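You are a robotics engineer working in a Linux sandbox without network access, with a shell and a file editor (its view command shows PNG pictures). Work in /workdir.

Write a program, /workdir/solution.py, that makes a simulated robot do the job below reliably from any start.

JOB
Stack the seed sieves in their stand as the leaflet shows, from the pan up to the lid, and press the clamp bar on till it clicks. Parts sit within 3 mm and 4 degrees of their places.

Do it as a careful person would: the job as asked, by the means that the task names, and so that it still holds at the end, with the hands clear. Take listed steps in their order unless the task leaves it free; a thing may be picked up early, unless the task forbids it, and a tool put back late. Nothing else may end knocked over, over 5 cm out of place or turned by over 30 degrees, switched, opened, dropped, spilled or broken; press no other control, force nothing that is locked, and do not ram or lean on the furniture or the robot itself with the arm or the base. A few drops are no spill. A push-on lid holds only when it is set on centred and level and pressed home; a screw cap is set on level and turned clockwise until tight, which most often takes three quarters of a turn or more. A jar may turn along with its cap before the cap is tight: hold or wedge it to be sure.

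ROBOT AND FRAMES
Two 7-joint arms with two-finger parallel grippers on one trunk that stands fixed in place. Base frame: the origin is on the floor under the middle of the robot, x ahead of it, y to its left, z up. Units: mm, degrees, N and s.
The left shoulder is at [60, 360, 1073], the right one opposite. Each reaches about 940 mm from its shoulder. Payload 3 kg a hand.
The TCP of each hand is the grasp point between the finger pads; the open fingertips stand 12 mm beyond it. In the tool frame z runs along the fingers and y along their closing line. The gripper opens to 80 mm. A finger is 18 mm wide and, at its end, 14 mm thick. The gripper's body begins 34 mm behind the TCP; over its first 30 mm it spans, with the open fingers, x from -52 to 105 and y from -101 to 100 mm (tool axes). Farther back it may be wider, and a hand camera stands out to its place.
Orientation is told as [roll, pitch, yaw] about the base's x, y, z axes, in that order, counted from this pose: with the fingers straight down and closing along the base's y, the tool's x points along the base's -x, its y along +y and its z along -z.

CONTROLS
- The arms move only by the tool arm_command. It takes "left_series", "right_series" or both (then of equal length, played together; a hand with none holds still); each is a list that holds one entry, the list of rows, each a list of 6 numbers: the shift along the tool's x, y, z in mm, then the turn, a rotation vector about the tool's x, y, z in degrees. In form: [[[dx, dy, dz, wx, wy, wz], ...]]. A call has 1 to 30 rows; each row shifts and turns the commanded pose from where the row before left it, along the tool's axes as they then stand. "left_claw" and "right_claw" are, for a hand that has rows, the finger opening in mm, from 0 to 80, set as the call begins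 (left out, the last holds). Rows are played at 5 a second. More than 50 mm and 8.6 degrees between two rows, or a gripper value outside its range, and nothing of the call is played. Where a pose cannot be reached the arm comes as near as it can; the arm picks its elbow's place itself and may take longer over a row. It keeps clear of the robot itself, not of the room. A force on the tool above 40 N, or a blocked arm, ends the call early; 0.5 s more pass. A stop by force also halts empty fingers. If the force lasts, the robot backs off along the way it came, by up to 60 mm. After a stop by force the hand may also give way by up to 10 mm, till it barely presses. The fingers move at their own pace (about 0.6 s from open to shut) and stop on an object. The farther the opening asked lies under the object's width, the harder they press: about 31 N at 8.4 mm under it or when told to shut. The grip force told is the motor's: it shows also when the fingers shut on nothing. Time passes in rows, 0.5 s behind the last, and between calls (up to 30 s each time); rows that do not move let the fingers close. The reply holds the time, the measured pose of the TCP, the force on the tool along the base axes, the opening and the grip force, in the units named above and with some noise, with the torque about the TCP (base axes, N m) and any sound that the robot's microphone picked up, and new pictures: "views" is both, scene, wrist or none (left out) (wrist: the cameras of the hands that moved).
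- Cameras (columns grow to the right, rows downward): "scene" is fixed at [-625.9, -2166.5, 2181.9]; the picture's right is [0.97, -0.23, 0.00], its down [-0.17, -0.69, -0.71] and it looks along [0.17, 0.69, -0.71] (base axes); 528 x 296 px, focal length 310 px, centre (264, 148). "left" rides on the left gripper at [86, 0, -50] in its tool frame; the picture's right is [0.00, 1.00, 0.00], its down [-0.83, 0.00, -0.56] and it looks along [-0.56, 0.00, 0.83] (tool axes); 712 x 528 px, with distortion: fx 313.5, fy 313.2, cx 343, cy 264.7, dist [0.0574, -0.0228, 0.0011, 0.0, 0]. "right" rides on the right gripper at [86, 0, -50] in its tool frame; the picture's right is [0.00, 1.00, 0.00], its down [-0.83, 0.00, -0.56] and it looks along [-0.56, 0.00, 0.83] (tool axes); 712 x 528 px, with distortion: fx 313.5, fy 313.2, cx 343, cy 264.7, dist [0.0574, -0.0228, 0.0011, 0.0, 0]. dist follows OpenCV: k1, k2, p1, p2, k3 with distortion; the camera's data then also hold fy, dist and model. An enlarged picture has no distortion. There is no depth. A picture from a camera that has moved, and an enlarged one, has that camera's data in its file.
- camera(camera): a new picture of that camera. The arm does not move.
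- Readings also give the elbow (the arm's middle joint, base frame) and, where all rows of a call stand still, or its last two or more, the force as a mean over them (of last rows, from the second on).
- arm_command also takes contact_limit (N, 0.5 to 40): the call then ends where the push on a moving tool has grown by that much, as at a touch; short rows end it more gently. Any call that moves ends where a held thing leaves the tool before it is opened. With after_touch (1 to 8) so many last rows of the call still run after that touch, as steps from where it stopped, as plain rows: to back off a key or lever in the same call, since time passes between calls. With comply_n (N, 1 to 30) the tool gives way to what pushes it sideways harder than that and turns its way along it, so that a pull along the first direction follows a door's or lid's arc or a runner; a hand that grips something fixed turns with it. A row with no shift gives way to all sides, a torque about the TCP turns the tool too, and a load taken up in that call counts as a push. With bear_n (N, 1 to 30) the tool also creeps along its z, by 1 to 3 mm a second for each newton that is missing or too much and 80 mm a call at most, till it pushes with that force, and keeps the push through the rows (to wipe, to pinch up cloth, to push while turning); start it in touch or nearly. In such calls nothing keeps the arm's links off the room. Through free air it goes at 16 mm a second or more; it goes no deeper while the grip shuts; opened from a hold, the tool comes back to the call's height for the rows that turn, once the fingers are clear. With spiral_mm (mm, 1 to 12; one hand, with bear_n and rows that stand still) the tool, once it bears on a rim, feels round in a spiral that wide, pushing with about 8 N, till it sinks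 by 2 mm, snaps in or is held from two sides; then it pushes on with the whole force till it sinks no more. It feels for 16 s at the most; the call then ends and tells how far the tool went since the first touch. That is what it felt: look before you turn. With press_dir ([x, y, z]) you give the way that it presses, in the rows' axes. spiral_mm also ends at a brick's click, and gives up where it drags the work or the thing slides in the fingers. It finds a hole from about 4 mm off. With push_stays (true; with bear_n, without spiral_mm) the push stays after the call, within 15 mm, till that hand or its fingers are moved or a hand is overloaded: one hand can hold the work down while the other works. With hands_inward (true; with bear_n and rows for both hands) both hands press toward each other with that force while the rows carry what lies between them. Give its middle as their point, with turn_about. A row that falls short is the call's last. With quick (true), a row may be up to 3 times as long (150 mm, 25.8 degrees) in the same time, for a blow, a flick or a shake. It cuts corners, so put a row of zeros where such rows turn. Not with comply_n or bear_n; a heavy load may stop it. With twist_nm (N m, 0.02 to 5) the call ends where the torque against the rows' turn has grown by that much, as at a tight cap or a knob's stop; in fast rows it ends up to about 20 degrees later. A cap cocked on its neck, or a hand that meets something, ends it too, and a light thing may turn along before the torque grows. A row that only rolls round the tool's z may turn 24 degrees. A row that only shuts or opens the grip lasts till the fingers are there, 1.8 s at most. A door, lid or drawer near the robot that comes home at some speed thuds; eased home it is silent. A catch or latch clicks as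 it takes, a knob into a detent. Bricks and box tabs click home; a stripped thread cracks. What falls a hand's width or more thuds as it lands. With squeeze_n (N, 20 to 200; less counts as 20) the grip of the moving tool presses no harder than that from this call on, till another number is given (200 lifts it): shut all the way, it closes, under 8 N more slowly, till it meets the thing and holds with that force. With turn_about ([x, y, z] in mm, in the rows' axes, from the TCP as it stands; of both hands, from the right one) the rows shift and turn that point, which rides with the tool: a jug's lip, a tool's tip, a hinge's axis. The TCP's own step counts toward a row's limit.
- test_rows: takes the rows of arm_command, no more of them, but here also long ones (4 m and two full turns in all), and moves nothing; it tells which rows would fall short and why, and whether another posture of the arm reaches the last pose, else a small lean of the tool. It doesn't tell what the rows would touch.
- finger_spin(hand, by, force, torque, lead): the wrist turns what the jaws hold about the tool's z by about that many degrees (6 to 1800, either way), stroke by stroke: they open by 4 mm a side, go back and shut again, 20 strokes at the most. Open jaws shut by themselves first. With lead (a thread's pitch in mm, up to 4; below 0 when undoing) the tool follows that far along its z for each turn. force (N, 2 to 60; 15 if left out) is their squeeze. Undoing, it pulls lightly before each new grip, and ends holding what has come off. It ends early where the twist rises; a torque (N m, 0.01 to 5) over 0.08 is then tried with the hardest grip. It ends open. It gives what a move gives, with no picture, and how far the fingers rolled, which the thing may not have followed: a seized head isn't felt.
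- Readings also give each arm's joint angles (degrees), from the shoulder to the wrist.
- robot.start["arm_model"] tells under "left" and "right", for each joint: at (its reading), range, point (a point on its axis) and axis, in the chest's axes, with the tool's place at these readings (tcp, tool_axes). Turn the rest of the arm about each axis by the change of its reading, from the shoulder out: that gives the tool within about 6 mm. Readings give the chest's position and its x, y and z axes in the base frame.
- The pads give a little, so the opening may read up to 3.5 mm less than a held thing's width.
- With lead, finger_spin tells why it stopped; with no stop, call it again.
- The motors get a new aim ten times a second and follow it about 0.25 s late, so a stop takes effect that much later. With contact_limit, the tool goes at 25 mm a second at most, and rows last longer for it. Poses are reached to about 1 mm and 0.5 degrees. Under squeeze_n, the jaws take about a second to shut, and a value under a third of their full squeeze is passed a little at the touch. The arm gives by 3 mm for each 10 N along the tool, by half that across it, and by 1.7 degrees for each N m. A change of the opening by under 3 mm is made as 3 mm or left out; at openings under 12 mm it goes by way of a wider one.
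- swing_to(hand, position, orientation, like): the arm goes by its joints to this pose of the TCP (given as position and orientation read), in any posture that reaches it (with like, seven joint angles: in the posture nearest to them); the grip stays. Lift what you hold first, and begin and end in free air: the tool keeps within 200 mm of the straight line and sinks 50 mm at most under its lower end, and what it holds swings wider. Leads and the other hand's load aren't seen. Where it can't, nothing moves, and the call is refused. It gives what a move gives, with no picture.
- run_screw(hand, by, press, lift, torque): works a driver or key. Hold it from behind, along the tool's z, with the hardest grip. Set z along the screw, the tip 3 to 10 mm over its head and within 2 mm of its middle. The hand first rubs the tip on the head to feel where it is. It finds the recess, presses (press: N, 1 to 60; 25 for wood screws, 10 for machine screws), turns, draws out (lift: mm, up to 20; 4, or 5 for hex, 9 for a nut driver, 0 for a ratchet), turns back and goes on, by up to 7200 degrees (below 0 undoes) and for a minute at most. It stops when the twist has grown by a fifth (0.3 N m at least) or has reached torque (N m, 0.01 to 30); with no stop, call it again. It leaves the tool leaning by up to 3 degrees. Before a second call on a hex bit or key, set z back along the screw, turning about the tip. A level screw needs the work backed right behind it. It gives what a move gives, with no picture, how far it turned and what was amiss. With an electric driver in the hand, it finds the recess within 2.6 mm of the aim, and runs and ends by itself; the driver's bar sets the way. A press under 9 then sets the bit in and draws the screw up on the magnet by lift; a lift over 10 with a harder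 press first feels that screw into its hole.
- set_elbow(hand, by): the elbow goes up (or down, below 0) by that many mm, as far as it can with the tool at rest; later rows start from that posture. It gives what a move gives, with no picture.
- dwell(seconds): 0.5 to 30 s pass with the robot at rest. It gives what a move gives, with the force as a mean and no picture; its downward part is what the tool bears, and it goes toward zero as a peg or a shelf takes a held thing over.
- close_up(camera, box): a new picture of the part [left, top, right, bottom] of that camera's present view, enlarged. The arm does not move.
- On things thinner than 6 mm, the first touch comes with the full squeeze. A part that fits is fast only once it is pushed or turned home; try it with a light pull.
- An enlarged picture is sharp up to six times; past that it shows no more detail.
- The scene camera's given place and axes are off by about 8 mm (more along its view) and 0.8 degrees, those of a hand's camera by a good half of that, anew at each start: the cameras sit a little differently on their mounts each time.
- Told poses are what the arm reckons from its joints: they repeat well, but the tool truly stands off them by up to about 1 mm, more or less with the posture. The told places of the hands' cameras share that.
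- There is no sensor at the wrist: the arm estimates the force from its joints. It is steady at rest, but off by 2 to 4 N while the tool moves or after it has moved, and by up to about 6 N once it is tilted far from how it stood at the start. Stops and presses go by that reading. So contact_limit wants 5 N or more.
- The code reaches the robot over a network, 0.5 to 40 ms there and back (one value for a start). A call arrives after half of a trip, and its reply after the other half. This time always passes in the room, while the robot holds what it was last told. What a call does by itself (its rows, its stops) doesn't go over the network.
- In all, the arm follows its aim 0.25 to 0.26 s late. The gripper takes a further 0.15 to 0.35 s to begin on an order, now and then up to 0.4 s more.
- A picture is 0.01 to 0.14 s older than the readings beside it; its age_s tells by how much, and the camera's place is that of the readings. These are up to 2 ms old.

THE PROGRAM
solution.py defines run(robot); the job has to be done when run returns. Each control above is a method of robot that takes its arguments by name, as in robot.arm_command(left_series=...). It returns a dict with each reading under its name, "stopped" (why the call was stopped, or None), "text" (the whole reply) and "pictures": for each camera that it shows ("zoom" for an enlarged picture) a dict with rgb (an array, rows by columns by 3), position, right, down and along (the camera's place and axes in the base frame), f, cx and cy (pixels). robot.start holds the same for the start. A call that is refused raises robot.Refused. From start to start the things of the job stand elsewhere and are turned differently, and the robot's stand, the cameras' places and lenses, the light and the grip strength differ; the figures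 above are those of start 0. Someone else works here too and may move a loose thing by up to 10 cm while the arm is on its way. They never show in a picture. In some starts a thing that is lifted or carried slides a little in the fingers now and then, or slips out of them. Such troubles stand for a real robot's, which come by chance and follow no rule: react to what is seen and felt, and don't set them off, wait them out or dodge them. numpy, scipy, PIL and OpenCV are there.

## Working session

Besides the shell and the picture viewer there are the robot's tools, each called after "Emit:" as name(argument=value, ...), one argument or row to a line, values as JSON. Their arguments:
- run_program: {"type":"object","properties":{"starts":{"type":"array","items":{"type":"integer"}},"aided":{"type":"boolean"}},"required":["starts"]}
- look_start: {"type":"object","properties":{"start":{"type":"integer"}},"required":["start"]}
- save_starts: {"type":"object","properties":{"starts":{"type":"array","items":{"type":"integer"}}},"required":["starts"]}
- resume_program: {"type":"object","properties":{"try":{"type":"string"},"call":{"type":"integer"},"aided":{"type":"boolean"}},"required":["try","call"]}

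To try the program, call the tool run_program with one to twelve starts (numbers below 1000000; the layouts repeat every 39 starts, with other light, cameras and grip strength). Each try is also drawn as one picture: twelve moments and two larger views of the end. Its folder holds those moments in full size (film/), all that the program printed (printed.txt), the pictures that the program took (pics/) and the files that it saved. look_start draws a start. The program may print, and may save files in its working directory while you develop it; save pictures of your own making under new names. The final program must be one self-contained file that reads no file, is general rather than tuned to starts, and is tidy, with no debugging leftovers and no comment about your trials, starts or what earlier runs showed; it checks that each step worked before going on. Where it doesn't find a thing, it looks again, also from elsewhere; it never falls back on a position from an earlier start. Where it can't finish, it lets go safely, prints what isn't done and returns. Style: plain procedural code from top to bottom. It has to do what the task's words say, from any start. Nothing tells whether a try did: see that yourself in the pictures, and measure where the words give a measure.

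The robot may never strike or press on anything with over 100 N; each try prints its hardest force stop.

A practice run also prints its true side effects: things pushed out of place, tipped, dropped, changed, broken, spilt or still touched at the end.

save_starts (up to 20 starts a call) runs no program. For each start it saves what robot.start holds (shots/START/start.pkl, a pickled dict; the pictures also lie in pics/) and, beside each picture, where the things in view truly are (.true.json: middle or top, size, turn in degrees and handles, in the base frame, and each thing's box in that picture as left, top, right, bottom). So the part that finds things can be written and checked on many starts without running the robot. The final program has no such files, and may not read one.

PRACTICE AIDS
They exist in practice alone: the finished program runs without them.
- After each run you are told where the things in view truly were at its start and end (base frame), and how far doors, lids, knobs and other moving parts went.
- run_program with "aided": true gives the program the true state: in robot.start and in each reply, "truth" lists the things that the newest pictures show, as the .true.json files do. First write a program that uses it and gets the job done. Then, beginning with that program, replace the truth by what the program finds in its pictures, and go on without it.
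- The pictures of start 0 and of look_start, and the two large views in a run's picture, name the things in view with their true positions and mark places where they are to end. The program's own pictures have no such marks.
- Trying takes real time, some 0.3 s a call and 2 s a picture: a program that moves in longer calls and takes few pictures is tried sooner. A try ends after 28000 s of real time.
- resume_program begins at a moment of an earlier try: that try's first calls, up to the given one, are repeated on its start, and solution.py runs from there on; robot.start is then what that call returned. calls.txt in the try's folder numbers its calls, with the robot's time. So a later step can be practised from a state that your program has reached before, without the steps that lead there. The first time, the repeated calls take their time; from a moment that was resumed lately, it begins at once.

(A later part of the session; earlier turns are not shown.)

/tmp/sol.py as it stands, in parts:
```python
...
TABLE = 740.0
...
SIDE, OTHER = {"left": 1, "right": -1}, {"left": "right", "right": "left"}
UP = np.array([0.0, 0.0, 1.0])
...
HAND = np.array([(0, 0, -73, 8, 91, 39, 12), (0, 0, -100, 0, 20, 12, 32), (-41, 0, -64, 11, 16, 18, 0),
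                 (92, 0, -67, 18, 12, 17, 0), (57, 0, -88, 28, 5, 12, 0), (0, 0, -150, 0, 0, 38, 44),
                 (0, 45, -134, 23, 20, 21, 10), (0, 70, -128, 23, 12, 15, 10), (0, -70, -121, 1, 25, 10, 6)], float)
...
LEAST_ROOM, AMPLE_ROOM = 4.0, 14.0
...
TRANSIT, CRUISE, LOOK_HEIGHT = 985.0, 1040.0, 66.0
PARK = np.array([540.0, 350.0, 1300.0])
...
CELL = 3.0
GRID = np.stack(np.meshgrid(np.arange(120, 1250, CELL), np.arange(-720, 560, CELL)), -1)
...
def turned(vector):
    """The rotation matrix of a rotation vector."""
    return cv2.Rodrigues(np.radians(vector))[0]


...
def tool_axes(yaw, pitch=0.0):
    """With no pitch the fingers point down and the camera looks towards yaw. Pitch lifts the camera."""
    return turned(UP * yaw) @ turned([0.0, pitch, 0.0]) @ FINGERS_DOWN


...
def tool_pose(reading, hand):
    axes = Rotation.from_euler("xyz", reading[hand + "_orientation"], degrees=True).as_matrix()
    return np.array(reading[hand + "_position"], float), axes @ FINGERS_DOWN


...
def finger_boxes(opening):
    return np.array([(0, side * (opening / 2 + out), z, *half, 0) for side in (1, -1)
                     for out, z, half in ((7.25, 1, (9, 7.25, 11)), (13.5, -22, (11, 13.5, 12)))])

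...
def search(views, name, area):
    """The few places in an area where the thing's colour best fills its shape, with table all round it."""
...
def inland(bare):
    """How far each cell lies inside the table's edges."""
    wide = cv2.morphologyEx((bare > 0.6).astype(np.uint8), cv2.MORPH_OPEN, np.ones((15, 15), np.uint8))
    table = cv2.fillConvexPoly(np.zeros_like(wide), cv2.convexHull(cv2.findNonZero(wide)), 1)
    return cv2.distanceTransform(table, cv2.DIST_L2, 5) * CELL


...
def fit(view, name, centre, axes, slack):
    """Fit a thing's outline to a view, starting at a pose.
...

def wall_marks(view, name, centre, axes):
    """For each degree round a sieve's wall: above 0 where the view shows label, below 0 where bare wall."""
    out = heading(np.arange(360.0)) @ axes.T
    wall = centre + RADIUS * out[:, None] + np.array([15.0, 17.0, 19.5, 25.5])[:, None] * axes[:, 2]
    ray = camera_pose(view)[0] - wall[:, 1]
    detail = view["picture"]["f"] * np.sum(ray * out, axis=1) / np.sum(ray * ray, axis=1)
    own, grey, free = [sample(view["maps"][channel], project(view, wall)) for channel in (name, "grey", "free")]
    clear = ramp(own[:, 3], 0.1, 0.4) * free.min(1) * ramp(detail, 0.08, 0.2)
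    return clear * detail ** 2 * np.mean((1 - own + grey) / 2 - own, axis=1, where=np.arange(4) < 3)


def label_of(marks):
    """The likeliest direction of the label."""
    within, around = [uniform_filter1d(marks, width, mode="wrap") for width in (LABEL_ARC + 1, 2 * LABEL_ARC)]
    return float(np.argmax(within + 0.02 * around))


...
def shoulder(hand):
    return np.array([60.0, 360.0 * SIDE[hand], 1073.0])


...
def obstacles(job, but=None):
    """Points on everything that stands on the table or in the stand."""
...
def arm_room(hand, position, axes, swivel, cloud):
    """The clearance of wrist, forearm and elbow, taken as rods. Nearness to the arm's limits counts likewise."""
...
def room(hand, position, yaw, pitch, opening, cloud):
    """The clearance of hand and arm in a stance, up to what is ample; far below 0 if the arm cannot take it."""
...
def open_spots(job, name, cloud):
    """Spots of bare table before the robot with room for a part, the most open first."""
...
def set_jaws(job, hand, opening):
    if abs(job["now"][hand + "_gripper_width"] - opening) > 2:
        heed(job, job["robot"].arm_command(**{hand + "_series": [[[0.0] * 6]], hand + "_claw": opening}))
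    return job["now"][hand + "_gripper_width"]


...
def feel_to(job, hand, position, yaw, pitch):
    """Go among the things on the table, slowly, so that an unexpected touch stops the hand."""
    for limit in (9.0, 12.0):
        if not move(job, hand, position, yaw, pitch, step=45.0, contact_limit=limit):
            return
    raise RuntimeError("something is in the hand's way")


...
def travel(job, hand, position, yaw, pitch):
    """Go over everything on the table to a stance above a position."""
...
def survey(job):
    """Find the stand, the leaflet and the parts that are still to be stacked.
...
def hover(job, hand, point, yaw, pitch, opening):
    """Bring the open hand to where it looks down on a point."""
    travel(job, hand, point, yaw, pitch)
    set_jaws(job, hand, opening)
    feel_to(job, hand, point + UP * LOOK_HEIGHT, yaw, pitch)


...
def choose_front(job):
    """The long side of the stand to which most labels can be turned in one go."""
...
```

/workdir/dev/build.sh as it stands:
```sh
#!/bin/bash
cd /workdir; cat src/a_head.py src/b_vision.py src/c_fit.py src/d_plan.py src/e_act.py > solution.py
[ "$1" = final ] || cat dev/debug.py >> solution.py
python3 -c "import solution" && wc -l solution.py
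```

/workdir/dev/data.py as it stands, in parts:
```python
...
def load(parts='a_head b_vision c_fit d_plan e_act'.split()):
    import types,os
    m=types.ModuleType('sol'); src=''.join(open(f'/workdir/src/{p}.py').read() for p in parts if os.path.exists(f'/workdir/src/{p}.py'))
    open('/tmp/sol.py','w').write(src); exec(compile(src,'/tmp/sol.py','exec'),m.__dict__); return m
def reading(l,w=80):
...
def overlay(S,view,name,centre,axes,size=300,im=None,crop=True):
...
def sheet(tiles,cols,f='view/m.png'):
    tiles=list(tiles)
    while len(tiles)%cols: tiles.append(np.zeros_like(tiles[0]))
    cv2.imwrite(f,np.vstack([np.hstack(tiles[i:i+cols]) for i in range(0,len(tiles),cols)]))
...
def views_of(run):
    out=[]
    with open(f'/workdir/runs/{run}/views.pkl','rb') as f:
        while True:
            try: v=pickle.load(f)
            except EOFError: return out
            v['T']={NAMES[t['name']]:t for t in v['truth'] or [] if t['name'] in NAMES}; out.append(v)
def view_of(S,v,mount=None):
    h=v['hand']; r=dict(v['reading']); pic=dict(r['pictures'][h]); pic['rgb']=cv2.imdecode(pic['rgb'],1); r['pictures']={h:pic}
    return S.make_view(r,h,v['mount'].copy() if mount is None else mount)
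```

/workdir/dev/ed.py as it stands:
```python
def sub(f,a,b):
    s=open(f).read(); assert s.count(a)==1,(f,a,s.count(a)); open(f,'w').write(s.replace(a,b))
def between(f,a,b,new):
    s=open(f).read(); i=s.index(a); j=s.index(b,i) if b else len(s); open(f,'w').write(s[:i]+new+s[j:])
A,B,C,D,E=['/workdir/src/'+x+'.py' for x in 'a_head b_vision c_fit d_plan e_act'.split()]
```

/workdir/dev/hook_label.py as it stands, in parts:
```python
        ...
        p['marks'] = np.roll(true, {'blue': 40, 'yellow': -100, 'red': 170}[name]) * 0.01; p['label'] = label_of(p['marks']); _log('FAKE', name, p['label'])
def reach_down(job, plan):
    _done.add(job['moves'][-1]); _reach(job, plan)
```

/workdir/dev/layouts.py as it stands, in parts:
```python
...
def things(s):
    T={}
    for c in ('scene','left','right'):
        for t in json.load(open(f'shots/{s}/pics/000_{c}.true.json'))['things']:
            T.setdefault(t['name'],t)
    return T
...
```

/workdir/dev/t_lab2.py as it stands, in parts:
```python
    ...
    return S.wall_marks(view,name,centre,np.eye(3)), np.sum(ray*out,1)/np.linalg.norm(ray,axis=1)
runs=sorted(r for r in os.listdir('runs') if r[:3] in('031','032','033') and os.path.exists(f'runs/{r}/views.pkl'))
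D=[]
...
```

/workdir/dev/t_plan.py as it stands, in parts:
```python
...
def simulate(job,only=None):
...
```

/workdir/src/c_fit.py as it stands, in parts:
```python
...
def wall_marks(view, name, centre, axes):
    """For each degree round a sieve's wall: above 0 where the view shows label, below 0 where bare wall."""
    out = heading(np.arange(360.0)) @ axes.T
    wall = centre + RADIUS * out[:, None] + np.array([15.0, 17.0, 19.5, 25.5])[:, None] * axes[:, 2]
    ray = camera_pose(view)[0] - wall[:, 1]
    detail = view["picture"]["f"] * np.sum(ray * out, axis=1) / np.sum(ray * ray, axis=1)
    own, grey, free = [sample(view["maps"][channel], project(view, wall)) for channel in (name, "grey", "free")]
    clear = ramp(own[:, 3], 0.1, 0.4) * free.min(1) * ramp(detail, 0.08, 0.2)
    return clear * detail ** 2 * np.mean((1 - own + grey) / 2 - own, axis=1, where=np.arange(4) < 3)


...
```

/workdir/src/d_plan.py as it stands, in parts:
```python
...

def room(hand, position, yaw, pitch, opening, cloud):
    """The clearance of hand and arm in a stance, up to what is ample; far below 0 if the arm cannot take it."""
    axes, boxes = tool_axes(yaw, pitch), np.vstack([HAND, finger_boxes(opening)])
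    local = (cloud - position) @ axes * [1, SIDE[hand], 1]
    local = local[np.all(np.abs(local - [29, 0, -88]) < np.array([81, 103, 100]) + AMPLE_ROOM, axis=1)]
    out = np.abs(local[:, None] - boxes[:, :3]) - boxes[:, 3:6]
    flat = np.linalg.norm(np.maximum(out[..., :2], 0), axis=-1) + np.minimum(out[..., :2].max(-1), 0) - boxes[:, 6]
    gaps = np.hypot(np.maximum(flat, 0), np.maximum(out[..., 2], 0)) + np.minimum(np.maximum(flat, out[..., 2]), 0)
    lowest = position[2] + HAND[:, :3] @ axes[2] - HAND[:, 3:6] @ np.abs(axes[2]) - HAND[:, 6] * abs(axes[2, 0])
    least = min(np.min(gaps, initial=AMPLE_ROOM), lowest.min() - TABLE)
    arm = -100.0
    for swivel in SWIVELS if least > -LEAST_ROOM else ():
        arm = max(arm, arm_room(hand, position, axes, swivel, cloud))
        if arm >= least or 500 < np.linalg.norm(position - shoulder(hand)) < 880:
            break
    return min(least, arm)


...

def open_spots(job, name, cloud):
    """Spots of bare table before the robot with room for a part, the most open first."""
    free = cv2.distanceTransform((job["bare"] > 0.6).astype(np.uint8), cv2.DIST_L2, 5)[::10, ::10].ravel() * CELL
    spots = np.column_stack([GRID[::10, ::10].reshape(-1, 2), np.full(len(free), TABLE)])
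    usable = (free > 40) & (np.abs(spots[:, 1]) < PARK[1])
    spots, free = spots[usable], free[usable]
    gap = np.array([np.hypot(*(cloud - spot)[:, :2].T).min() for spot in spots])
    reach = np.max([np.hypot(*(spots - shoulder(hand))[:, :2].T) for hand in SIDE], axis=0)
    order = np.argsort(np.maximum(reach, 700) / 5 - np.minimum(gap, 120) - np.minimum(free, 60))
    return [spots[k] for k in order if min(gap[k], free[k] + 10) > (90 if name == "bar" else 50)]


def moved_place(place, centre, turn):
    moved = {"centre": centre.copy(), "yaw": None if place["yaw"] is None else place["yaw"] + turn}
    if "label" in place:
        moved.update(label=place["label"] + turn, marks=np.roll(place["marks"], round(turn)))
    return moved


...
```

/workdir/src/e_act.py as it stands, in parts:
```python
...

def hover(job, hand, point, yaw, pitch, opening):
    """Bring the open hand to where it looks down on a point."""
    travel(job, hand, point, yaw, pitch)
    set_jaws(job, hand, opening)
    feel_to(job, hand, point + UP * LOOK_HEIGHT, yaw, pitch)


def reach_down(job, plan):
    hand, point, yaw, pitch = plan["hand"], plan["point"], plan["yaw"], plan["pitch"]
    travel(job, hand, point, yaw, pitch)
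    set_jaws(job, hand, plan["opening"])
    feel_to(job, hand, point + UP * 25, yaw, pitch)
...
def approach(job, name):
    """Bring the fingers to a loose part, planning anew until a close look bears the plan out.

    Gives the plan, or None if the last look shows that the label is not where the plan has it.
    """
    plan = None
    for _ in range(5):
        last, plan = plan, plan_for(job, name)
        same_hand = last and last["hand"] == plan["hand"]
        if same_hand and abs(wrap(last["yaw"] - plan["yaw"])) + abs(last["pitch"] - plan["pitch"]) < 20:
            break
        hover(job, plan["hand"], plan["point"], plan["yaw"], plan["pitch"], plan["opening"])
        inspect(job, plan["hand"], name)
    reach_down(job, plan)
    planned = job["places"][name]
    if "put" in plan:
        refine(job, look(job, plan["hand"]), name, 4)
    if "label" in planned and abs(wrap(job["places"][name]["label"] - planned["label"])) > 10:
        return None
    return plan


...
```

```bash
cd /workdir && cat > dev/t_edge.py <<'EOF'
import sys; sys.path.insert(0,'dev')
from data import *
import re
S=load()
j=pickle.load(open(sorted(glob.glob('runs/037_start11010/survey*.pkl'),key=lambda f:int(re.findall(r'\d+',f)[-1]))[2],'rb'))
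im=np.dstack([j['bare']*200]*3).astype('u1'); I=S.inland(j['bare']); im[(I>0)&(I<5)]=(0,0,255)
for p in [(300,30),(262,-245),(294,96),(557,-100)]: cv2.circle(im,tuple(((np.array(p)-S.GRID[0,0])/3).astype(int).tolist()),4,(0,255,0),-1)
cv2.imwrite('view/m.png',cv2.resize(im[::-1],None,fx=1.5,fy=1.5))
out=[]
for d in sorted(glob.glob('runs/03[1-7]_*')):
    f=sorted(glob.glob(d+'/survey*.pkl'))
    if not f: continue
    I=S.inland(pickle.load(open(f[0],'rb'))['bare'])
    for x,y in set(re.findall(r'spot=\[([-\d.]+) ([-\d.]+)',open(d+'/log.txt').read())):
        c,r=((np.array([float(x),float(y)])-S.GRID[0,0])/3).astype(int); out.append(I[r,c])
print(len(out),np.percentile(out,[0,10,25,50,75,90]).round())
EOF
python3 dev/t_edge.py
```

```text
118 [ 48.  48.  69.  72.  94. 170.]
```

View /workdir/view/m.png

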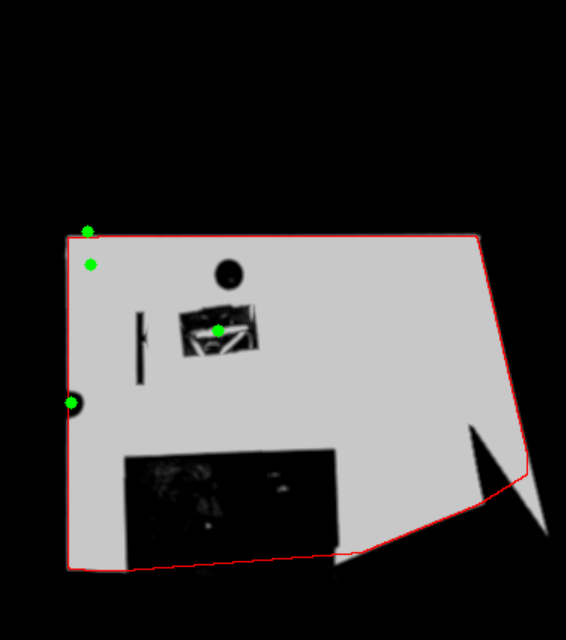

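```bash
cd /workdir && cat > dev/t_fall.py <<'EOF'
import sys; sys.path.insert(0,'dev')
from data import *
import re
S=load()
out=[]
for f in sorted(glob.glob('runs/0[123]*/log.txt')):
    L=open(f).read().split('\n')
    for i,l in enumerate(L):
        if 'held thing left' in l:
            p=np.array(re.search(r'-> \[([^]]*)\]',l)[1].split(),float)
            n=next((re.search(r'PLAN (\w+)',x)[1] for x in L[i::-1] if 'PLAN ' in x),None)
            q=next((re.search(r'centre=\[([^]]*)\]',x)[1]+(' 1' if 'doubt' in x else ' 0') for x in L[i:] if re.search(rf'\d     {n} \{{centre',x)),None)
            if q: q=np.array(q.split(),float); out.append((round(np.linalg.norm(p[:2]-q[:2])),n,'swing' if 'swing' in l else 'vert',int(p[2]),int(q[3])))
print(len(out)); print(sorted(out,key=lambda o:-o[0])[:32]); print(np.percentile([o[0] for o in out if o[2]=='vert'],[50,75,90]))
E={}
for d in sorted(glob.glob('runs/03[1-7]_*')):
    f=sorted(glob.glob(d+'/survey*.pkl'),key=lambda f:int(re.findall(r'\d+',f)[-1]))
    if not f or '035' in d: continue
    j=pickle.load(open(f[0],'rb')); I=S.inland(j['bare'])
    for n in S.PARTS+['stand']:
        c,r=((j['places'][n]['centre'][:2]-S.GRID[0,0])/3).astype(int); E[int(d.split('start')[1])%39,n]=I[r,c]
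print(len(E),np.percentile([v for k,v in E.items() if k[1]!='stand'],[0,2,5,10,25,50]).round(), np.percentile([v for k,v in E.items() if k[1]=='stand'],[0,10,50]).round())
EOF
python3 dev/t_fall.py
```

```text
66
[(432, 'pan', 'vert', 827, 1), (323, 'lid', 'swing', 1040, 1), (316, 'pan', 'vert', 873, 1), (301, 'pan', 'vert', 822, 1), (287, 'pan', 'vert', 971, 1), (280, 'pan', 'vert', 823, 1), (209, 'pan', 'vert', 857, 1), (173, 'blue', 'swing', 1045, 0), (77, 'orange', 'vert', 1007, 0), (75, 'bar', 'vert', 954, 0), (71, 'pan', 'vert', 917, 0), (64, 'blue', 'vert', 955, 0), (61, 'bar', 'vert', 952, 0), (60, 'blue', 'swing', 1051, 0), (57, 'bar', 'vert', 833, 0), (54, 'bar', 'vert', 839, 0), (50, 'pan', 'vert', 973, 0), (48, 'red', 'vert', 1030, 0), (41, 'lid', 'vert', 1040, 0), (34, 'blue', 'vert', 961, 0), (31, 'lid', 'vert', 985, 0), (30, 'bar', 'vert', 863, 0), (29, 'yellow', 'vert', 1030, 0), (22, 'red', 'vert', 963, 0), (18, 'red', 'vert', 992, 0), (18, 'blue', 'vert', 955, 0), (17, 'orange', 'vert', 985, 0), (16, 'orange', 'swing', 1041, 0), (14, 'red', 'swing', 1039, 0), (14, 'red', 'vert', 872, 0), (13, 'lid', 'swing', 1074, 0), (12, 'red', 'vert', 1037, 0)]
[ 10.   48.5 143. ]
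351 [  3.  21.  36.  48.  72. 108.] [ 51. 142. 201.]
```

```bash
cd /workdir && grep -n -B32 "no room" runs/037_start9008/log.txt | grep -v -E "   fit" | sed -E 's/ elbow.*//' | cut -c1-200; grep -n -E "PLAN yellow|refine yellow" runs/037_start9008/log.txt | cut -c1-190
```

```text
308- 391.1       #145 r 1 {contact_limit=9.00} -> [658.5 90.5 763.9] [-0.3 -0.3 81.0] F [-1.2 2.1 -1.2] w 72.00  
309- 392.6       #146 picture right
312- 392.6    label 315.00 this 315.00
313- 392.6 refine yellow {centre=[658.3 89.9 740.0] yaw=None label=315.00} [4.3 -0.9 5.5 -0.2 0.5 -0.3]
314- 392.6       #147 r 1 {right_claw=0.00} -> [658.4 90.5 763.9] [-0.3 -0.3 81.0] F [-1.2 2.2 -1.4] w 57.20  
315- 394.4    label 234.00 this 234.00
316- 394.4       #148 r 12  -> [659.2 89.9 1039.6] [0.3 -0.3 81.0] F [1.5 -0.5 0.3] w 57.20  
317- 397.3       #149 swing r -> [749.7 -91.4 1039.9] [-0.1 -0.1 -64.3] J (22 38 -2 67 1 75 85) w 57.00  
318- 401.0       #150 r 4  -> [749.7 -91.0 984.9] [0.3 -0.3 -64.8] F [0.7 0.9 1.4] w 57.00  
319- 402.3       #151 picture right
325- 402.3    label 238.00 this 0.00
326- 402.3    held {name=yellow centre=[1.4 -0.2 23.2] opening=72.00 label=238.00 seen=True} 
328- 402.3       #152 r 3 {contact_limit=9.00} -> [749.4 -91.3 858.6] [-0.2 -1.2 -64.8] F [0.1 3.0 0.4] w 57.00  
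329- 408.1       #153 picture right
335- 408.1    label 264.00 this 262.00
336- 408.1    held {name=yellow centre=[1.9 -0.6 22.3] opening=72.00 label=264.00 seen=True} 
339- 408.1    aim [749.2 -89.7 817.0]  consensus 
340: 408.1 !! next_move the hand has no room to seat it
226: 255.2 PLAN yellow {merit=16.84 hand=left yaw=168.00 pitch=0.00 point=[749.2 226.4 764.0] put=168.00 spot=[630.0 180.0 740.0] opening=72.00} 3.64
238: 283.7 refine yellow {centre=[748.8 225.7 740.0] yaw=None label=321.00} [-0.0 2.7 -2.7 0.1 0.4 0.3]
239: 283.7 PLAN yellow {merit=15.85 hand=left yaw=168.00 pitch=0.00 point=[748.8 225.7 764.0] put=168.00 spot=[630.0 180.0 740.0] opening=72.00} 3.41
246: 291.0 refine yellow {centre=[749.8 225.5 740.0] yaw=None label=321.00} [-0.0 2.6 -2.5 0.1 0.4 0.3]
258: 312.8 PLAN yellow {merit=11.38 hand=right yaw=447.00 pitch=0.00 point=[630.0 180.0 764.0] put=295.62 opening=72.00} 0.09
294: 357.0 PLAN yellow {merit=11.39 hand=right yaw=439.00 pitch=0.00 point=[658.6 90.0 764.0] put=295.55 opening=72.00} 0.08
305: 388.6 refine yellow {centre=[658.4 90.1 740.0] yaw=None label=315.00} [4.3 -0.8 5.4 -0.2 0.5 -0.3]
306: 388.6 PLAN yellow {merit=12.39 hand=right yaw=441.00 pitch=0.00 point=[658.4 90.1 764.0] put=295.55 opening=72.00} 0.11
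313: 392.6 refine yellow {centre=[658.3 89.9 740.0] yaw=None label=315.00} [4.3 -0.9 5.5 -0.2 0.5 -0.3]
375: 453.3 PLAN yellow {merit=11.38 hand=right yaw=447.00 pitch=0.00 point=[658.8 89.4 764.0] put=298.49 opening=72.00} 0.09
386: 483.4 refine yellow {centre=[658.6 89.9 740.0] yaw=None label=319.00} [4.3 -0.9 5.5 -0.2 0.5 -0.3]
387: 483.4 PLAN yellow {merit=12.38 hand=right yaw=448.00 pitch=0.00 point=[658.6 89.9 764.0] put=298.49 opening=72.00} 0.08
394: 487.3 refine yellow {centre=[658.7 89.4 740.0] yaw=None label=319.00} [4.3 -0.9 5.6 -0.2 0.5 -0.3]
```

```bash
cd /workdir && cat > dev/t_lab.py <<'EOF'
import sys; sys.path.insert(0,'dev')
from data import *
S=load()
V=views_of('037_start9008'); tiles=[]
for k,v in enumerate(V):
    if v['n'] in (146,151,153):
        w=view_of(S,v); pos,tool=S.tool_pose(v['reading'],v['hand'])
        if v['held']: c,ax=pos+tool@v['held']['centre'],tool@v['held']['axes']; c,ax,_=S.fit(w,'yellow',c,ax,[1.5,1.5,2,0,2,0])
        else: c,ax=v['places']['yellow']['centre'],S.turned(S.UP*81)
        m=S.wall_marks(w,'yellow',c,ax)
        t=overlay(S,w,'yellow',c,ax,380)
        g=np.full((100,380,3),255,'u1'); mx=np.abs(m).max()+1e-9
        for a in range(360): cv2.line(g,(a,50),(a,int(50-48*m[a]/mx)),(0,0,0))
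        cv2.putText(g,f"{v['n']} {mx:.2f}",(5,15),0,.5,(0,0,255))
        tiles.append(np.vstack([t,g]))
sheet(tiles,3)
EOF
python3 dev/t_lab.py
```

```text
(no output)
```

View /workdir/view/m.png

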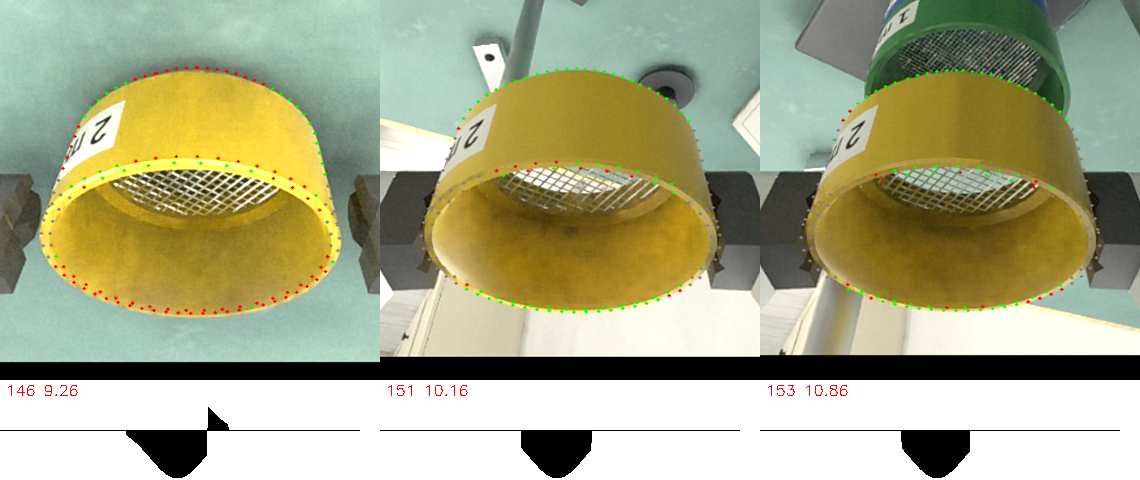

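```bash
cd /workdir && cat > dev/t_lab4.py <<'EOF'
import sys; sys.path.insert(0,'dev')
from data import *
import os
S=load(); src=open('/tmp/sol.py').read()
i=src.index('def wall_marks'); j=src.index('def label_of')
exec(src[i:j].replace('def wall_marks','def wall_marks2').replace('free.min(1)','free[:, :3].min(1)'),S.__dict__)
runs=sorted(r for r in os.listdir('runs') if r[:3] in('032','033','034','037') and os.path.exists(f'runs/{r}/views.pkl'))
out=[]
for run in runs[int(sys.argv[1])::2]:
    for v in views_of(run):
        h=v['held']
        if h and h['name'] in S.SIEVES and 'line_up' in v['by']:
            w=view_of(S,v); pos,tool=S.tool_pose(v['reading'],v['hand'])
            c,ax,q=S.fit(w,h['name'],pos+tool@h['centre'],tool@h['axes'],[1.5,1.5,2,0,2,0])
            if q<.5: continue
            m1,m2=S.wall_marks(w,h['name'],c,ax),S.wall_marks2(w,h['name'],c,ax)
            a=np.nonzero(np.abs(m2)>.2)[0]; b=np.nonzero(np.abs(m1)>.2)[0]
            out.append((run,v['n'],h['name'],h['label'],S.label_of(m1),S.label_of(m2),b.min(),b.max(),a.min(),a.max()))
pickle.dump(out,open(f'/tmp/l4{sys.argv[1]}.pkl','wb'))
EOF
(python3 dev/t_lab4.py 0 & python3 dev/t_lab4.py 1; wait); python3 - <<'EOF'
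import pickle,numpy as np
D=pickle.load(open('/tmp/l40.pkl','rb'))+pickle.load(open('/tmp/l41.pkl','rb'))
A=np.array([d[3:] for d in D],float); print(len(D),np.percentile(A[:,3:],[5,50,95],axis=0)); print('label offsets',np.percentile(np.abs(A[:,0]-180),[50,75,90,100]))
print('old vs prior >1:',(np.abs(A[:,1]-A[:,0])>1).sum(),'new vs prior >1:',(np.abs(A[:,2]-A[:,0])>1).sum())
for d in D:
    if abs(d[5]-d[3])>1 or abs(d[4]-d[5])>1: print(*d[:6])
EOF
```

```text
219 [[137.  213.  131.  219.9]
 [142.  218.  136.  224. ]
 [146.  223.  140.  229. ]]
label offsets [ 52.  57.  57. 167.]
old vs prior >1: 9 new vs prior >1: 7
032_start285 97 green 232.0 234.0 234.0
032_start294 109 yellow 237.0 263.0 237.0
033_start302 91 yellow 128.0 122.0 122.0
032_start286 218 red 135.0 143.0 143.0
033_start301 82 blue 21.0 268.0 0.0
033_start301 123 blue 13.0 0.0 276.0
033_start301 165 blue 78.0 0.0 0.0
034_start329 189 orange 231.0 240.0 240.0
037_start9008 153 yellow 238.0 0.0 237.0
```

```bash
cd /workdir && sed -i "s/'free\[:, :3\].min(1)'/'free[:, 0]'/" dev/t_lab4.py && (python3 dev/t_lab4.py 0 & python3 dev/t_lab4.py 1; wait); python3 - <<'EOF'
import pickle,numpy as np
D=pickle.load(open('/tmp/l40.pkl','rb'))+pickle.load(open('/tmp/l41.pkl','rb'))
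A=np.array([d[3:] for d in D],float); print(len(D),np.percentile(A[:,3:],[5,50,95],axis=0))
for d in D:
    if abs(d[5]-d[3])>1 or abs(d[4]-d[5])>1: print(*d[:6])
EOF
cat dev/t_plan.py
```

```text
219 [[137. 213. 124. 225.]
 [142. 218. 131. 228.]
 [146. 223. 135. 234.]]
032_start285 97 green 232.0 234.0 234.0
032_start294 109 yellow 237.0 263.0 237.0
033_start302 91 yellow 128.0 122.0 122.0
032_start286 218 red 135.0 143.0 143.0
033_start301 82 blue 21.0 268.0 0.0
033_start301 123 blue 13.0 0.0 0.0
033_start301 165 blue 78.0 0.0 0.0
034_start329 189 orange 231.0 240.0 240.0
037_start9008 153 yellow 238.0 0.0 237.0
import sys,time; sys.path.insert(0,'/workdir/dev')
from data import *
S=load(); np.set_printoptions(precision=0,suppress=True,linewidth=200)
def mkjob(s,jitter=None):
    T=layout(s)
    P={k:dict(centre=np.array(t['centre'][:2]+[740.]),yaw=t['yaw'] if k in('bar','stand','leaflet') else None) for k,t in T.items()}
    for k in S.SIEVES:
        if k in P: P[k].update(label=T[k]['yaw']-90,marks=np.zeros(360))
    xy=np.array([p['centre'][:2] for k,p in P.items() if k!='leaflet']); lo,hi=xy.min(0)-[45,150],xy.max(0)+[200,45]
    job=dict(places=P,front=90,seated=[],hand='right',bare=((S.GRID>lo)&(S.GRID<hi)).all(-1)*1.)
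    if 'leaflet' in P:
        d=(S.GRID-P['leaflet']['centre'][:2])@S.turned(S.UP*P['leaflet']['yaw'])[:2,:2]; job['bare'][(abs(d)<[210,97]).all(-1)]=0
    return job
def simulate(job,only=None):
    P=job['places']; o=[]
    early=[n for n in S.PARTS if n in P and S.hemmed_in(job,n)]
    for i,n in enumerate(early+S.PARTS):
        if n not in P: o.append(n+'?'); job['seated'].append(n); continue
        r=n[:3]
        for k in range(6 if not only or n in only else 0):
            try: p=S.plan_for(job,n)
            except RuntimeError: r+=' NONE'; break
            job['hand']=p['hand']
            if 'end' in p:
                d=p['end']-p['point']; L=np.linalg.norm(d)-8; fr=min(S.room(p['hand'],p['point']+d*t,p['yaw'],p['pitch'],0,S.obstacles(job,n)) for t in np.linspace(0,1,12))
                r+=f" shove({p['hand'][0]}{fr:.0f} p{p['pitch']:.0f} y{S.wrap(p['yaw']-S.bearing(d)):.0f} to{S.bearing(d):.0f} d{L:.0f})"; P[n]=S.moved_place(P[n],P[n]['centre']+S.unit(d)*L,0); continue
            fr=min(14,S.room(p['hand'],p['point'],p['yaw'],p['pitch'],S.GRIPS[n][2],S.obstacles(job,n))); off=np.hypot(*(p['point']-P[n]['centre'])[:2])
            r+=f" {p['hand'][0]}{fr:.0f}"+(f"p{p['pitch']:.0f}" if p['pitch'] else '')+(f'o{off:.0f}' if off>15 else '')
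            if 'spot' not in p: r+=f"/{S.grip_room(n,p['hand'],S.seat_of(job,n),p['put'],p['pitch'],S.obstacles(job,n)):.0f}"; break
            P[n]=S.moved_place(P[n],p['spot'],p['put']-p['yaw'])
            if i<len(early): break
        if i<len(early): o.append('EARLY '+r); continue
        job['seated'].append(n)
        P[n]=dict(centre=S.seat_of(job,n),yaw=P['stand']['yaw'] if n=='bar' else None)
        if not only or n in only: o.append(r)
    return '|'.join(o)
if __name__=='__main__':
    only=[a for a in sys.argv[1:] if not a.isdigit()]
    for s in [int(a) for a in sys.argv[1:] if a.isdigit()] or range(39):
        t0=time.time(); print(s,simulate(mkjob(s),only),round(time.time()-t0),flush=True)
```

```bash
cd /workdir && PYTHONPATH=dev python3 - <<'EOF'
from ed import *
sub(C,'* free.min(1) *','* free[:, 0] *')
between(D,'def open_spots','def moved_place','''def open_spots(job, name, cloud):
    """Spots of bare table before the robot with room for a part; first those far from things and the table's edges."""
    free = cv2.distanceTransform((job["bare"] > 0.6).astype(np.uint8), cv2.DIST_L2, 5) * CELL
    usable = (free > 40) & (np.abs(GRID[..., 1]) < PARK[1]) & np.all((GRID - GRID[0, 0]) % 30 == 0, axis=-1)
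    spots = np.column_stack([GRID[usable], np.full(usable.sum(), TABLE)])
    free, from_edge = free[usable], inland(job["bare"])[usable]
    gap = np.array([np.hypot(*(cloud - spot)[:, :2].T).min() for spot in spots])
    reach = np.max([np.hypot(*(spots - shoulder(hand))[:, :2].T) for hand in SIDE], axis=0)
    merit = np.minimum(gap, 120) + np.minimum(free, 60) + 0.6 * np.minimum(from_edge, 160) - np.maximum(reach, 700) / 5
    return [spots[k] for k in np.argsort(-merit) if min(gap[k], free[k] + 10) > (90 if name == "bar" else 50)]


''')
between(E,'def hover(','def reach_down','''def hover(job, hand, point, yaw, pitch, opening):
    """Bring the open hand to where it looks down on a point, from higher up if tall things crowd it."""
    above, cloud = point + UP * LOOK_HEIGHT, obstacles(job)
    while above[2] < TRANSIT - 20 and room(hand, above, yaw, pitch, opening, cloud) < LEAST_ROOM / 2:
        above += UP * 20
    travel(job, hand, point, yaw, pitch)
    set_jaws(job, hand, opening)
    feel_to(job, hand, above, yaw, pitch)


''')
EOF
cat > dev/t_plan2.py <<'EOF'
"""Plan every layout from a real first survey."""
import sys,time,re; sys.path.insert(0,'/workdir/dev')
from t_plan import *
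F={}
for d in sorted(glob.glob('runs/03[1-9]_*')+glob.glob('runs/04*')):
    f=sorted(glob.glob(d+'/survey*.pkl'),key=lambda f:int(re.findall(r'\d+',f)[-1]))
    if f and '035' not in d: F[int(d.split('start')[1])%39]=f[0]
pf=S.plan_for; notes=[]
def plan_for(job,n):
    t0=time.time(); p=pf(job,n)
    if 'spot' in p:
        c,r=((p['spot'][:2]-S.GRID[0,0])/3).astype(int); notes.append(f"e{S.inland(job['bare'])[r,c]:.0f}({time.time()-t0:.0f}s)")
    r=S.room(p['hand'],p['point']+S.UP*66,p['yaw'],p['pitch'],p['opening'],S.obstacles(job))
    if r<2: notes.append(f'HIGH {n} {r:.1f}')
    return p
S.plan_for=plan_for
for s in sorted(F)[int(sys.argv[1])::2]:
    job=pickle.load(open(F[s],'rb')); job['front']=S.choose_front(job); notes.clear()
    r=simulate(job); print(s,'NONE' if 'NONE' in r else '',*[x for x in r.split('|') if re.search(r'[lr/]-?[0-3](?!\d)|EARLY',x)],*notes,flush=True)
EOF
(python3 dev/t_plan2.py 0 > /tmp/p0 2>&1 & sleep 1; python3 dev/t_plan2.py 1 > /tmp/p1 2>&1; wait); sort -n /tmp/p0 /tmp/p1 | cut -c1-200
```

```text
0  e132(9s)
1  e168(5s) e312(5s)
2  e105(5s)
3  e162(4s) e192(1s)
4  e78(3s) e78(4s)
5  e168(4s) e219(4s) e189(4s) e219(1s)
6  e309(4s) e288(4s)
7  e189(4s)
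8  e111(4s) e111(4s)
9  e108(4s) e108(1s)
10  e246(5s) e69(4s)
11  e201(4s) e291(5s) HIGH bar -100.0
12  e168(4s) e168(6s)
13  HIGH pan -100.0 e258(4s) e141(4s)
14  e312(3s) e282(4s)
15 
16  e81(3s) e159(4s) e159(3s)
17  e108(4s) e129(4s)
18  e69(4s) e309(4s)
19  e81(4s) e81(1s)
20  e321(3s) e321(3s)
21  e342(3s) e78(4s) e342(1s)
22  e309(3s) e129(4s)
23  e108(3s) HIGH yellow -100.0
24  e189(4s) e189(3s) e279(2s)
25  e198(4s) e189(3s) e198(1s)
26  e309(4s)
27  e258(3s)
28  e141(5s) e252(4s)
29  e159(4s)
30  e108(4s) e108(3s) e108(4s)
31  e279(4s) e279(4s)
32  e141(6s) e312(4s)
33  e171(4s)
34  yel r1p55 r14/9 e117(11s)
35  e162(4s)
36  e74(4s)
37  HIGH green -100.0 e168(4s)
38  EARLY ora r2p-30 e102(11s) e69(8s) e69(5s)
```

```bash
cd /workdir && cat > /tmp/q.py <<'EOF'
import sys,time,re; sys.path.insert(0,'/workdir/dev')
from t_plan import *
F={}
for d in sorted(glob.glob('runs/03[1-9]_*')):
    f=sorted(glob.glob(d+'/survey*.pkl'),key=lambda f:int(re.findall(r'\d+',f)[-1]))
    if f and '035' not in d: F[int(d.split('start')[1])%39]=f[0]
pf=S.plan_for
def plan_for(job,n):
    p=pf(job,n); c=S.obstacles(job)
    if S.room(p['hand'],p['point']+S.UP*66,p['yaw'],p['pitch'],p['opening'],c)<2:
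        print(s,n,p['hand'],p['point'],p['yaw'],p['pitch'])
        for h in (0,30,66,100,160):
            q=p['point']+S.UP*h; print('  ',h,round(S.room(p['hand'],q,p['yaw'],p['pitch'],p['opening'],S.obstacles(job,n)),1),[round(S.arm_room(p['hand'],q,S.tool_axes(p['yaw'],p['pitch']),w,c),1) for w in S.SWIVELS])
    return p
S.plan_for=plan_for
for s in (13,23,37,11):
    job=pickle.load(open(F[s],'rb')); job['front']=S.choose_front(job); simulate(job)
EOF
python3 /tmp/q.py
```

```text
13 pan right [ 295. -141.  764.] 30.0 0.0
   0 14.0 [np.float64(-116.3), np.float64(37.3)]
   30 14.0 [np.float64(-126.5), np.float64(20.0)]
   66 -100.0 [np.float64(-134.6), np.float64(-101.2)]
   100 -100.0 [np.float64(-137.4), np.float64(-112.1)]
   160 -100.0 [np.float64(-130.3), np.float64(-115.2)]
23 yellow right [ 360. -270.  764.] 380.0 0.0
   0 14.0 [np.float64(-122.8), np.float64(25.2)]
   30 13.8 [np.float64(-133.6), np.float64(13.8)]
   66 -100.0 [np.float64(-141.9), np.float64(-108.1)]
   100 -100.0 [np.float64(-144.8), np.float64(-119.5)]
   160 -100.0 [np.float64(-137.4), np.float64(-122.6)]
37 green right [ 357. -251.  764.] 333.0 0.0
   0 14.0 [np.float64(-119.5), np.float64(34.4)]
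   30 14.0 [np.float64(-130.1), np.float64(16.9)]
   66 -100.0 [np.float64(-138.3), np.float64(-104.7)]
   100 -100.0 [np.float64(-141.2), np.float64(-115.9)]
   160 -100.0 [np.float64(-133.9), np.float64(-119.0)]
11 bar right [ 415. -218.  756.] 90.4469970135334 0.0
   0 -2.5 [np.float64(6.1), np.float64(8.6)]
   30 -3.3 [np.float64(15.6), np.float64(37.1)]
   66 -100.0 [np.float64(28.0), np.float64(61.8)]
   100 -100.0 [np.float64(28.2), np.float64(52.9)]
   160 -2.4 [np.float64(32.2), np.float64(48.7)]
```

```bash
cd /workdir && PYTHONPATH=dev python3 - <<'EOF'
from ed import *
sub(D,'''def room(hand, position, yaw, pitch, opening, cloud):
    """The clearance of hand and arm in a stance, up to what is ample; far below 0 if the arm cannot take it."""
    axes, boxes = tool_axes(yaw, pitch), np.vstack([HAND, finger_boxes(opening)])
''','''def hand_room(hand, position, axes, opening, cloud):
    """The clearance of the hand, up to what is ample."""
    boxes = np.vstack([HAND, finger_boxes(opening)])
''')
sub(D,'''    least = min(np.min(gaps, initial=AMPLE_ROOM), lowest.min() - TABLE)
    arm = -100.0
''','''    return min(np.min(gaps, initial=AMPLE_ROOM), lowest.min() - TABLE)


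def room(hand, position, yaw, pitch, opening, cloud):
    """The clearance of hand and arm in a stance; far below 0 if the arm cannot take it."""
    axes = tool_axes(yaw, pitch)
    least, arm = hand_room(hand, position, axes, opening, cloud), -100.0
''')
sub(E,'''room(hand, above, yaw, pitch, opening, cloud) < LEAST_ROOM / 2:''','''hand_room(hand, above, tool_axes(yaw, pitch), opening, cloud) < LEAST_ROOM / 2:''')
EOF
ls -d runs/03*_* | awk -F start '$2%39==11'; f=runs/031_start284/log.txt; grep -n -E "PLAN bar|stopped in row|refine bar" $f | awk -F: -v s=$(grep -n -m1 "PLAN bar" $f | cut -d: -f1) '$1>=s' | sed -E 's/ elbow.*//; s/stopped in row/STOP/; s/\(right hand.*//' | cut -c1-190
```

```text
runs/031_start284
471: 468.0 PLAN bar {hand=right yaw=90.45 pitch=0.00 point=[414.5 -217.7 755.5] end=[470.4 -202.3 755.5] opening=0.00} 73.81
481: 513.0 refine bar {centre=[510.0 -192.9 740.0] yaw=15.42} [0.2 2.1 5.6 0.2 -0.3 0.1]
482: 513.0 PLAN bar {hand=right yaw=90.42 pitch=0.00 point=[415.4 -218.1 755.5] end=[471.3 -202.6 755.5] opening=0.00} 75.78
483: 513.0       #201 r 1 {contact_limit=9.00} -> [414.7 -216.6 807.3] [0.1 0.3 90.6] F [-1.6 1.1 0.8] w 0.00 STOP 1 
486: 547.3       #204 r 1 {contact_limit=9.00} -> [415.7 -218.7 773.9] [0.0 -0.3 90.1] F [-1.5 -1.2 1.2] w 0.00 STOP 1 
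509: 578.7 PLAN bar {merit=21.92 hand=right yaw=13.07 pitch=0.00 point=[616.1 -170.1 754.0] put=13.07 spot=[630.0 60.0 740.0] opening=45.00} 0.63
519: 608.6 refine bar {centre=[557.6 -184.1 740.0] yaw=13.07} [0.3 2.2 5.6 0.2 -0.3 0.1]
520: 608.6 PLAN bar {merit=21.92 hand=right yaw=13.07 pitch=0.00 point=[616.0 -170.6 754.0] put=13.07 spot=[630.0 60.0 740.0] opening=45.00} 0.61
526: 613.1 refine bar {centre=[558.5 -184.4 740.0] yaw=13.06} [0.3 2.2 5.6 0.2 -0.3 0.1]
536: 636.2 PLAN bar {merit=17.51 hand=right yaw=13.07 pitch=0.00 point=[630.0 60.0 754.0] put=2.12 opening=45.00} 0.02
545: 648.4 refine bar {centre=[629.7 61.3 740.0] yaw=13.03} [0.3 2.2 5.6 0.2 -0.3 0.1]
546: 648.4 PLAN bar {merit=17.51 hand=right yaw=13.03 pitch=0.00 point=[629.7 61.3 754.0] put=2.12 opening=45.00} 0.02
552: 652.3 refine bar {centre=[629.9 60.8 740.0] yaw=13.03} [0.3 2.2 5.6 0.2 -0.3 0.1]
576: 664.0       #256 r 14 {contact_limit=6.00} -> [489.3 -91.0 921.9] [-0.1 0.3 2.1] F [0.6 -1.1 2.1] w 21.30 STOP 14 
578: 667.6       #257 r 28 {contact_limit=32.00} -> [489.7 -90.9 920.5] [0.0 0.0 2.2] F [-1.1 -1.3 1.8] w 21.30 STOP 22 
```

```bash
cd /workdir && PYTHONPATH=dev python3 - <<'EOF'
from ed import *
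between(E,'def hover(','def reach_down','''def hover(job, hand, point, yaw, pitch, opening):
    """Bring the open hand to where it looks down on a point."""
    travel(job, hand, point, yaw, pitch)
    set_jaws(job, hand, opening)
    feel_to(job, hand, point + UP * LOOK_HEIGHT, yaw, pitch)


def standoff(job, plan):
    """How much higher than usual the hand has to hover to keep clear of tall things."""
    axes, cloud = tool_axes(plan["yaw"], plan["pitch"]), obstacles(job)
    for lift in np.arange(0.0, TRANSIT - LOOK_HEIGHT - plan["point"][2], 10.0):
        if hand_room(plan["hand"], plan["point"] + UP * (LOOK_HEIGHT + lift), axes, plan["opening"], cloud) > LEAST_ROOM:
            break
    return lift


''')
sub(E,'''        hover(job, plan["hand"], plan["point"], plan["yaw"], plan["pitch"], plan["opening"])
''','''        lift = standoff(job, plan) if "doubtful" in job["places"][name] else 0.0
        hover(job, plan["hand"], plan["point"] + UP * lift, plan["yaw"], plan["pitch"], plan["opening"])
''')
sub(E,'''    axes, cloud = tool_axes(plan["yaw"], plan["pitch"]), obstacles(job)
    for lift in np.arange(0.0, TRANSIT - LOOK_HEIGHT - plan["point"][2], 10.0):
        if hand_room(plan["hand"], plan["point"] + UP * (LOOK_HEIGHT + lift), axes, plan["opening"], cloud) > LEAST_ROOM:
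            break
    return lift
''','''    above, axes, cloud = plan["point"] + UP * LOOK_HEIGHT, tool_axes(plan["yaw"], plan["pitch"]), obstacles(job)
    lifts = np.arange(0.0, TRANSIT - above[2], 10.0)
    clear = [hand_room(plan["hand"], above + UP * lift, axes, plan["opening"], cloud) > LEAST_ROOM for lift in lifts]
    return next((lift for k, lift in enumerate(lifts) if all(clear[k:])), TRANSIT - above[2])
''')
EOF
awk 'length>120' src/*.py; dev/build.sh; cat dev/hook_drop.py; grep -n -A3 -E "not seated lid" runs/037_start11010/log.txt | head -5 | cut -c1-150; ls runs/037_start11010/*.pkl | head -20
```

```text
1471 solution.py

_line_up = line_up
def line_up(job, hand, name, gap):
    rng = job.setdefault('rng', np.random.default_rng(int(abs(job['mounts']['left'][0]) * 1e4)))
    done = job.setdefault('dropped', set())
    if name not in done:
        done.add(name)
        if rng.random() < {'bar': 1.0, 'lid': 0.7}.get(name, 0.2):
            position, yaw, pitch = stance(job, hand)
            low = level_stance(job['held'], seat_of(job, name) + UP * (gap + 8), yaw)[0]
            f = rng.random()
            if f > 0.15: feel_to(job, hand, position + f * (low - position), yaw, pitch)
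            _log('!! next_move DROP', name, 'from', stance(job, hand)[0][2] - low[2] + gap + 8)
            job['held'] = None
            set_jaws(job, hand, GRIPS[name][1] + 8)
            raise RuntimeError('dropped on purpose')
    return _line_up(job, hand, name, gap)
579: 614.1 !! not seated lid None
580- 614.1 PLAN lid {merit=14.67 hand=right yaw=76.00 pitch=15.00 point=[606.0 -75.0 766.5] put=76.00 spot=[330.0 30.0 740.0] opening=45.00} 12.54
581- 614.1       #263 r 3  -> [557.4 -100.1 1039.1] [0.0 -0.4 2.3] F [-0.1 0.3 0.5] w 44.60   elbow (152 -313 1383)
582- 628.0       #264 swing r -> [605.8 -75.0 1040.5] [-0.2 14.9 76.0] J (28 19 3 96 -12 76 -41) w 44.60   elbow (219 -270 1344)
--
runs/037_start11010/survey1090.pkl
runs/037_start11010/survey1192.pkl
runs/037_start11010/survey1288.pkl
runs/037_start11010/survey1389.pkl
runs/037_start11010/survey1488.pkl
runs/037_start11010/survey1585.pkl
runs/037_start11010/survey1685.pkl
runs/037_start11010/survey1787.pkl
runs/037_start11010/survey1886.pkl
runs/037_start11010/survey23.pkl
runs/037_start11010/survey347.pkl
runs/037_start11010/survey443.pkl
runs/037_start11010/survey589.pkl
runs/037_start11010/survey691.pkl
runs/037_start11010/survey791.pkl
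runs/037_start11010/survey891.pkl
runs/037_start11010/survey993.pkl
runs/037_start11010/views.pkl
```

```bash
cd /workdir && cat > /tmp/q.py <<'EOF'
import sys; sys.path.insert(0,'/workdir/dev')
from data import *
S=load()
for t in (589,691,791,891):
    job=pickle.load(open(f'runs/037_start11010/survey{t}.pkl','rb'))
    p=S.plan_for(job,'lid'); print(t,job['places']['lid'],p['point'],S.room(p['hand'],p['point'],p['yaw'],p['pitch'],45,S.obstacles(job,'lid')),'lift',S.standoff(job,p))
EOF
python3 /tmp/q.py; cat dev/hook_drop.py >> solution.py
```

```text
589 {'centre': array([606., -75., 740.]), 'yaw': None, 'score': np.float32(0.23136893), 'doubtful': True} [606.  -75.  766.5] 0.23415913681286682 lift 70.0
691 {'centre': array([504., -84., 740.]), 'yaw': None, 'score': np.float32(0.24410082), 'doubtful': True} [504.  -84.  766.5] 0.3208017424501399 lift 90.0
791 {'centre': array([606., -75., 740.]), 'yaw': None, 'score': np.float32(0.22745132), 'doubtful': True} [606.  -75.  766.5] -0.16290786826258952 lift 90.0
891 {'centre': array([504., -84., 740.]), 'yaw': None, 'score': np.float32(0.24502046), 'doubtful': True} [504.  -84.  766.5] 0.2778832757660634 lift 90.0
```

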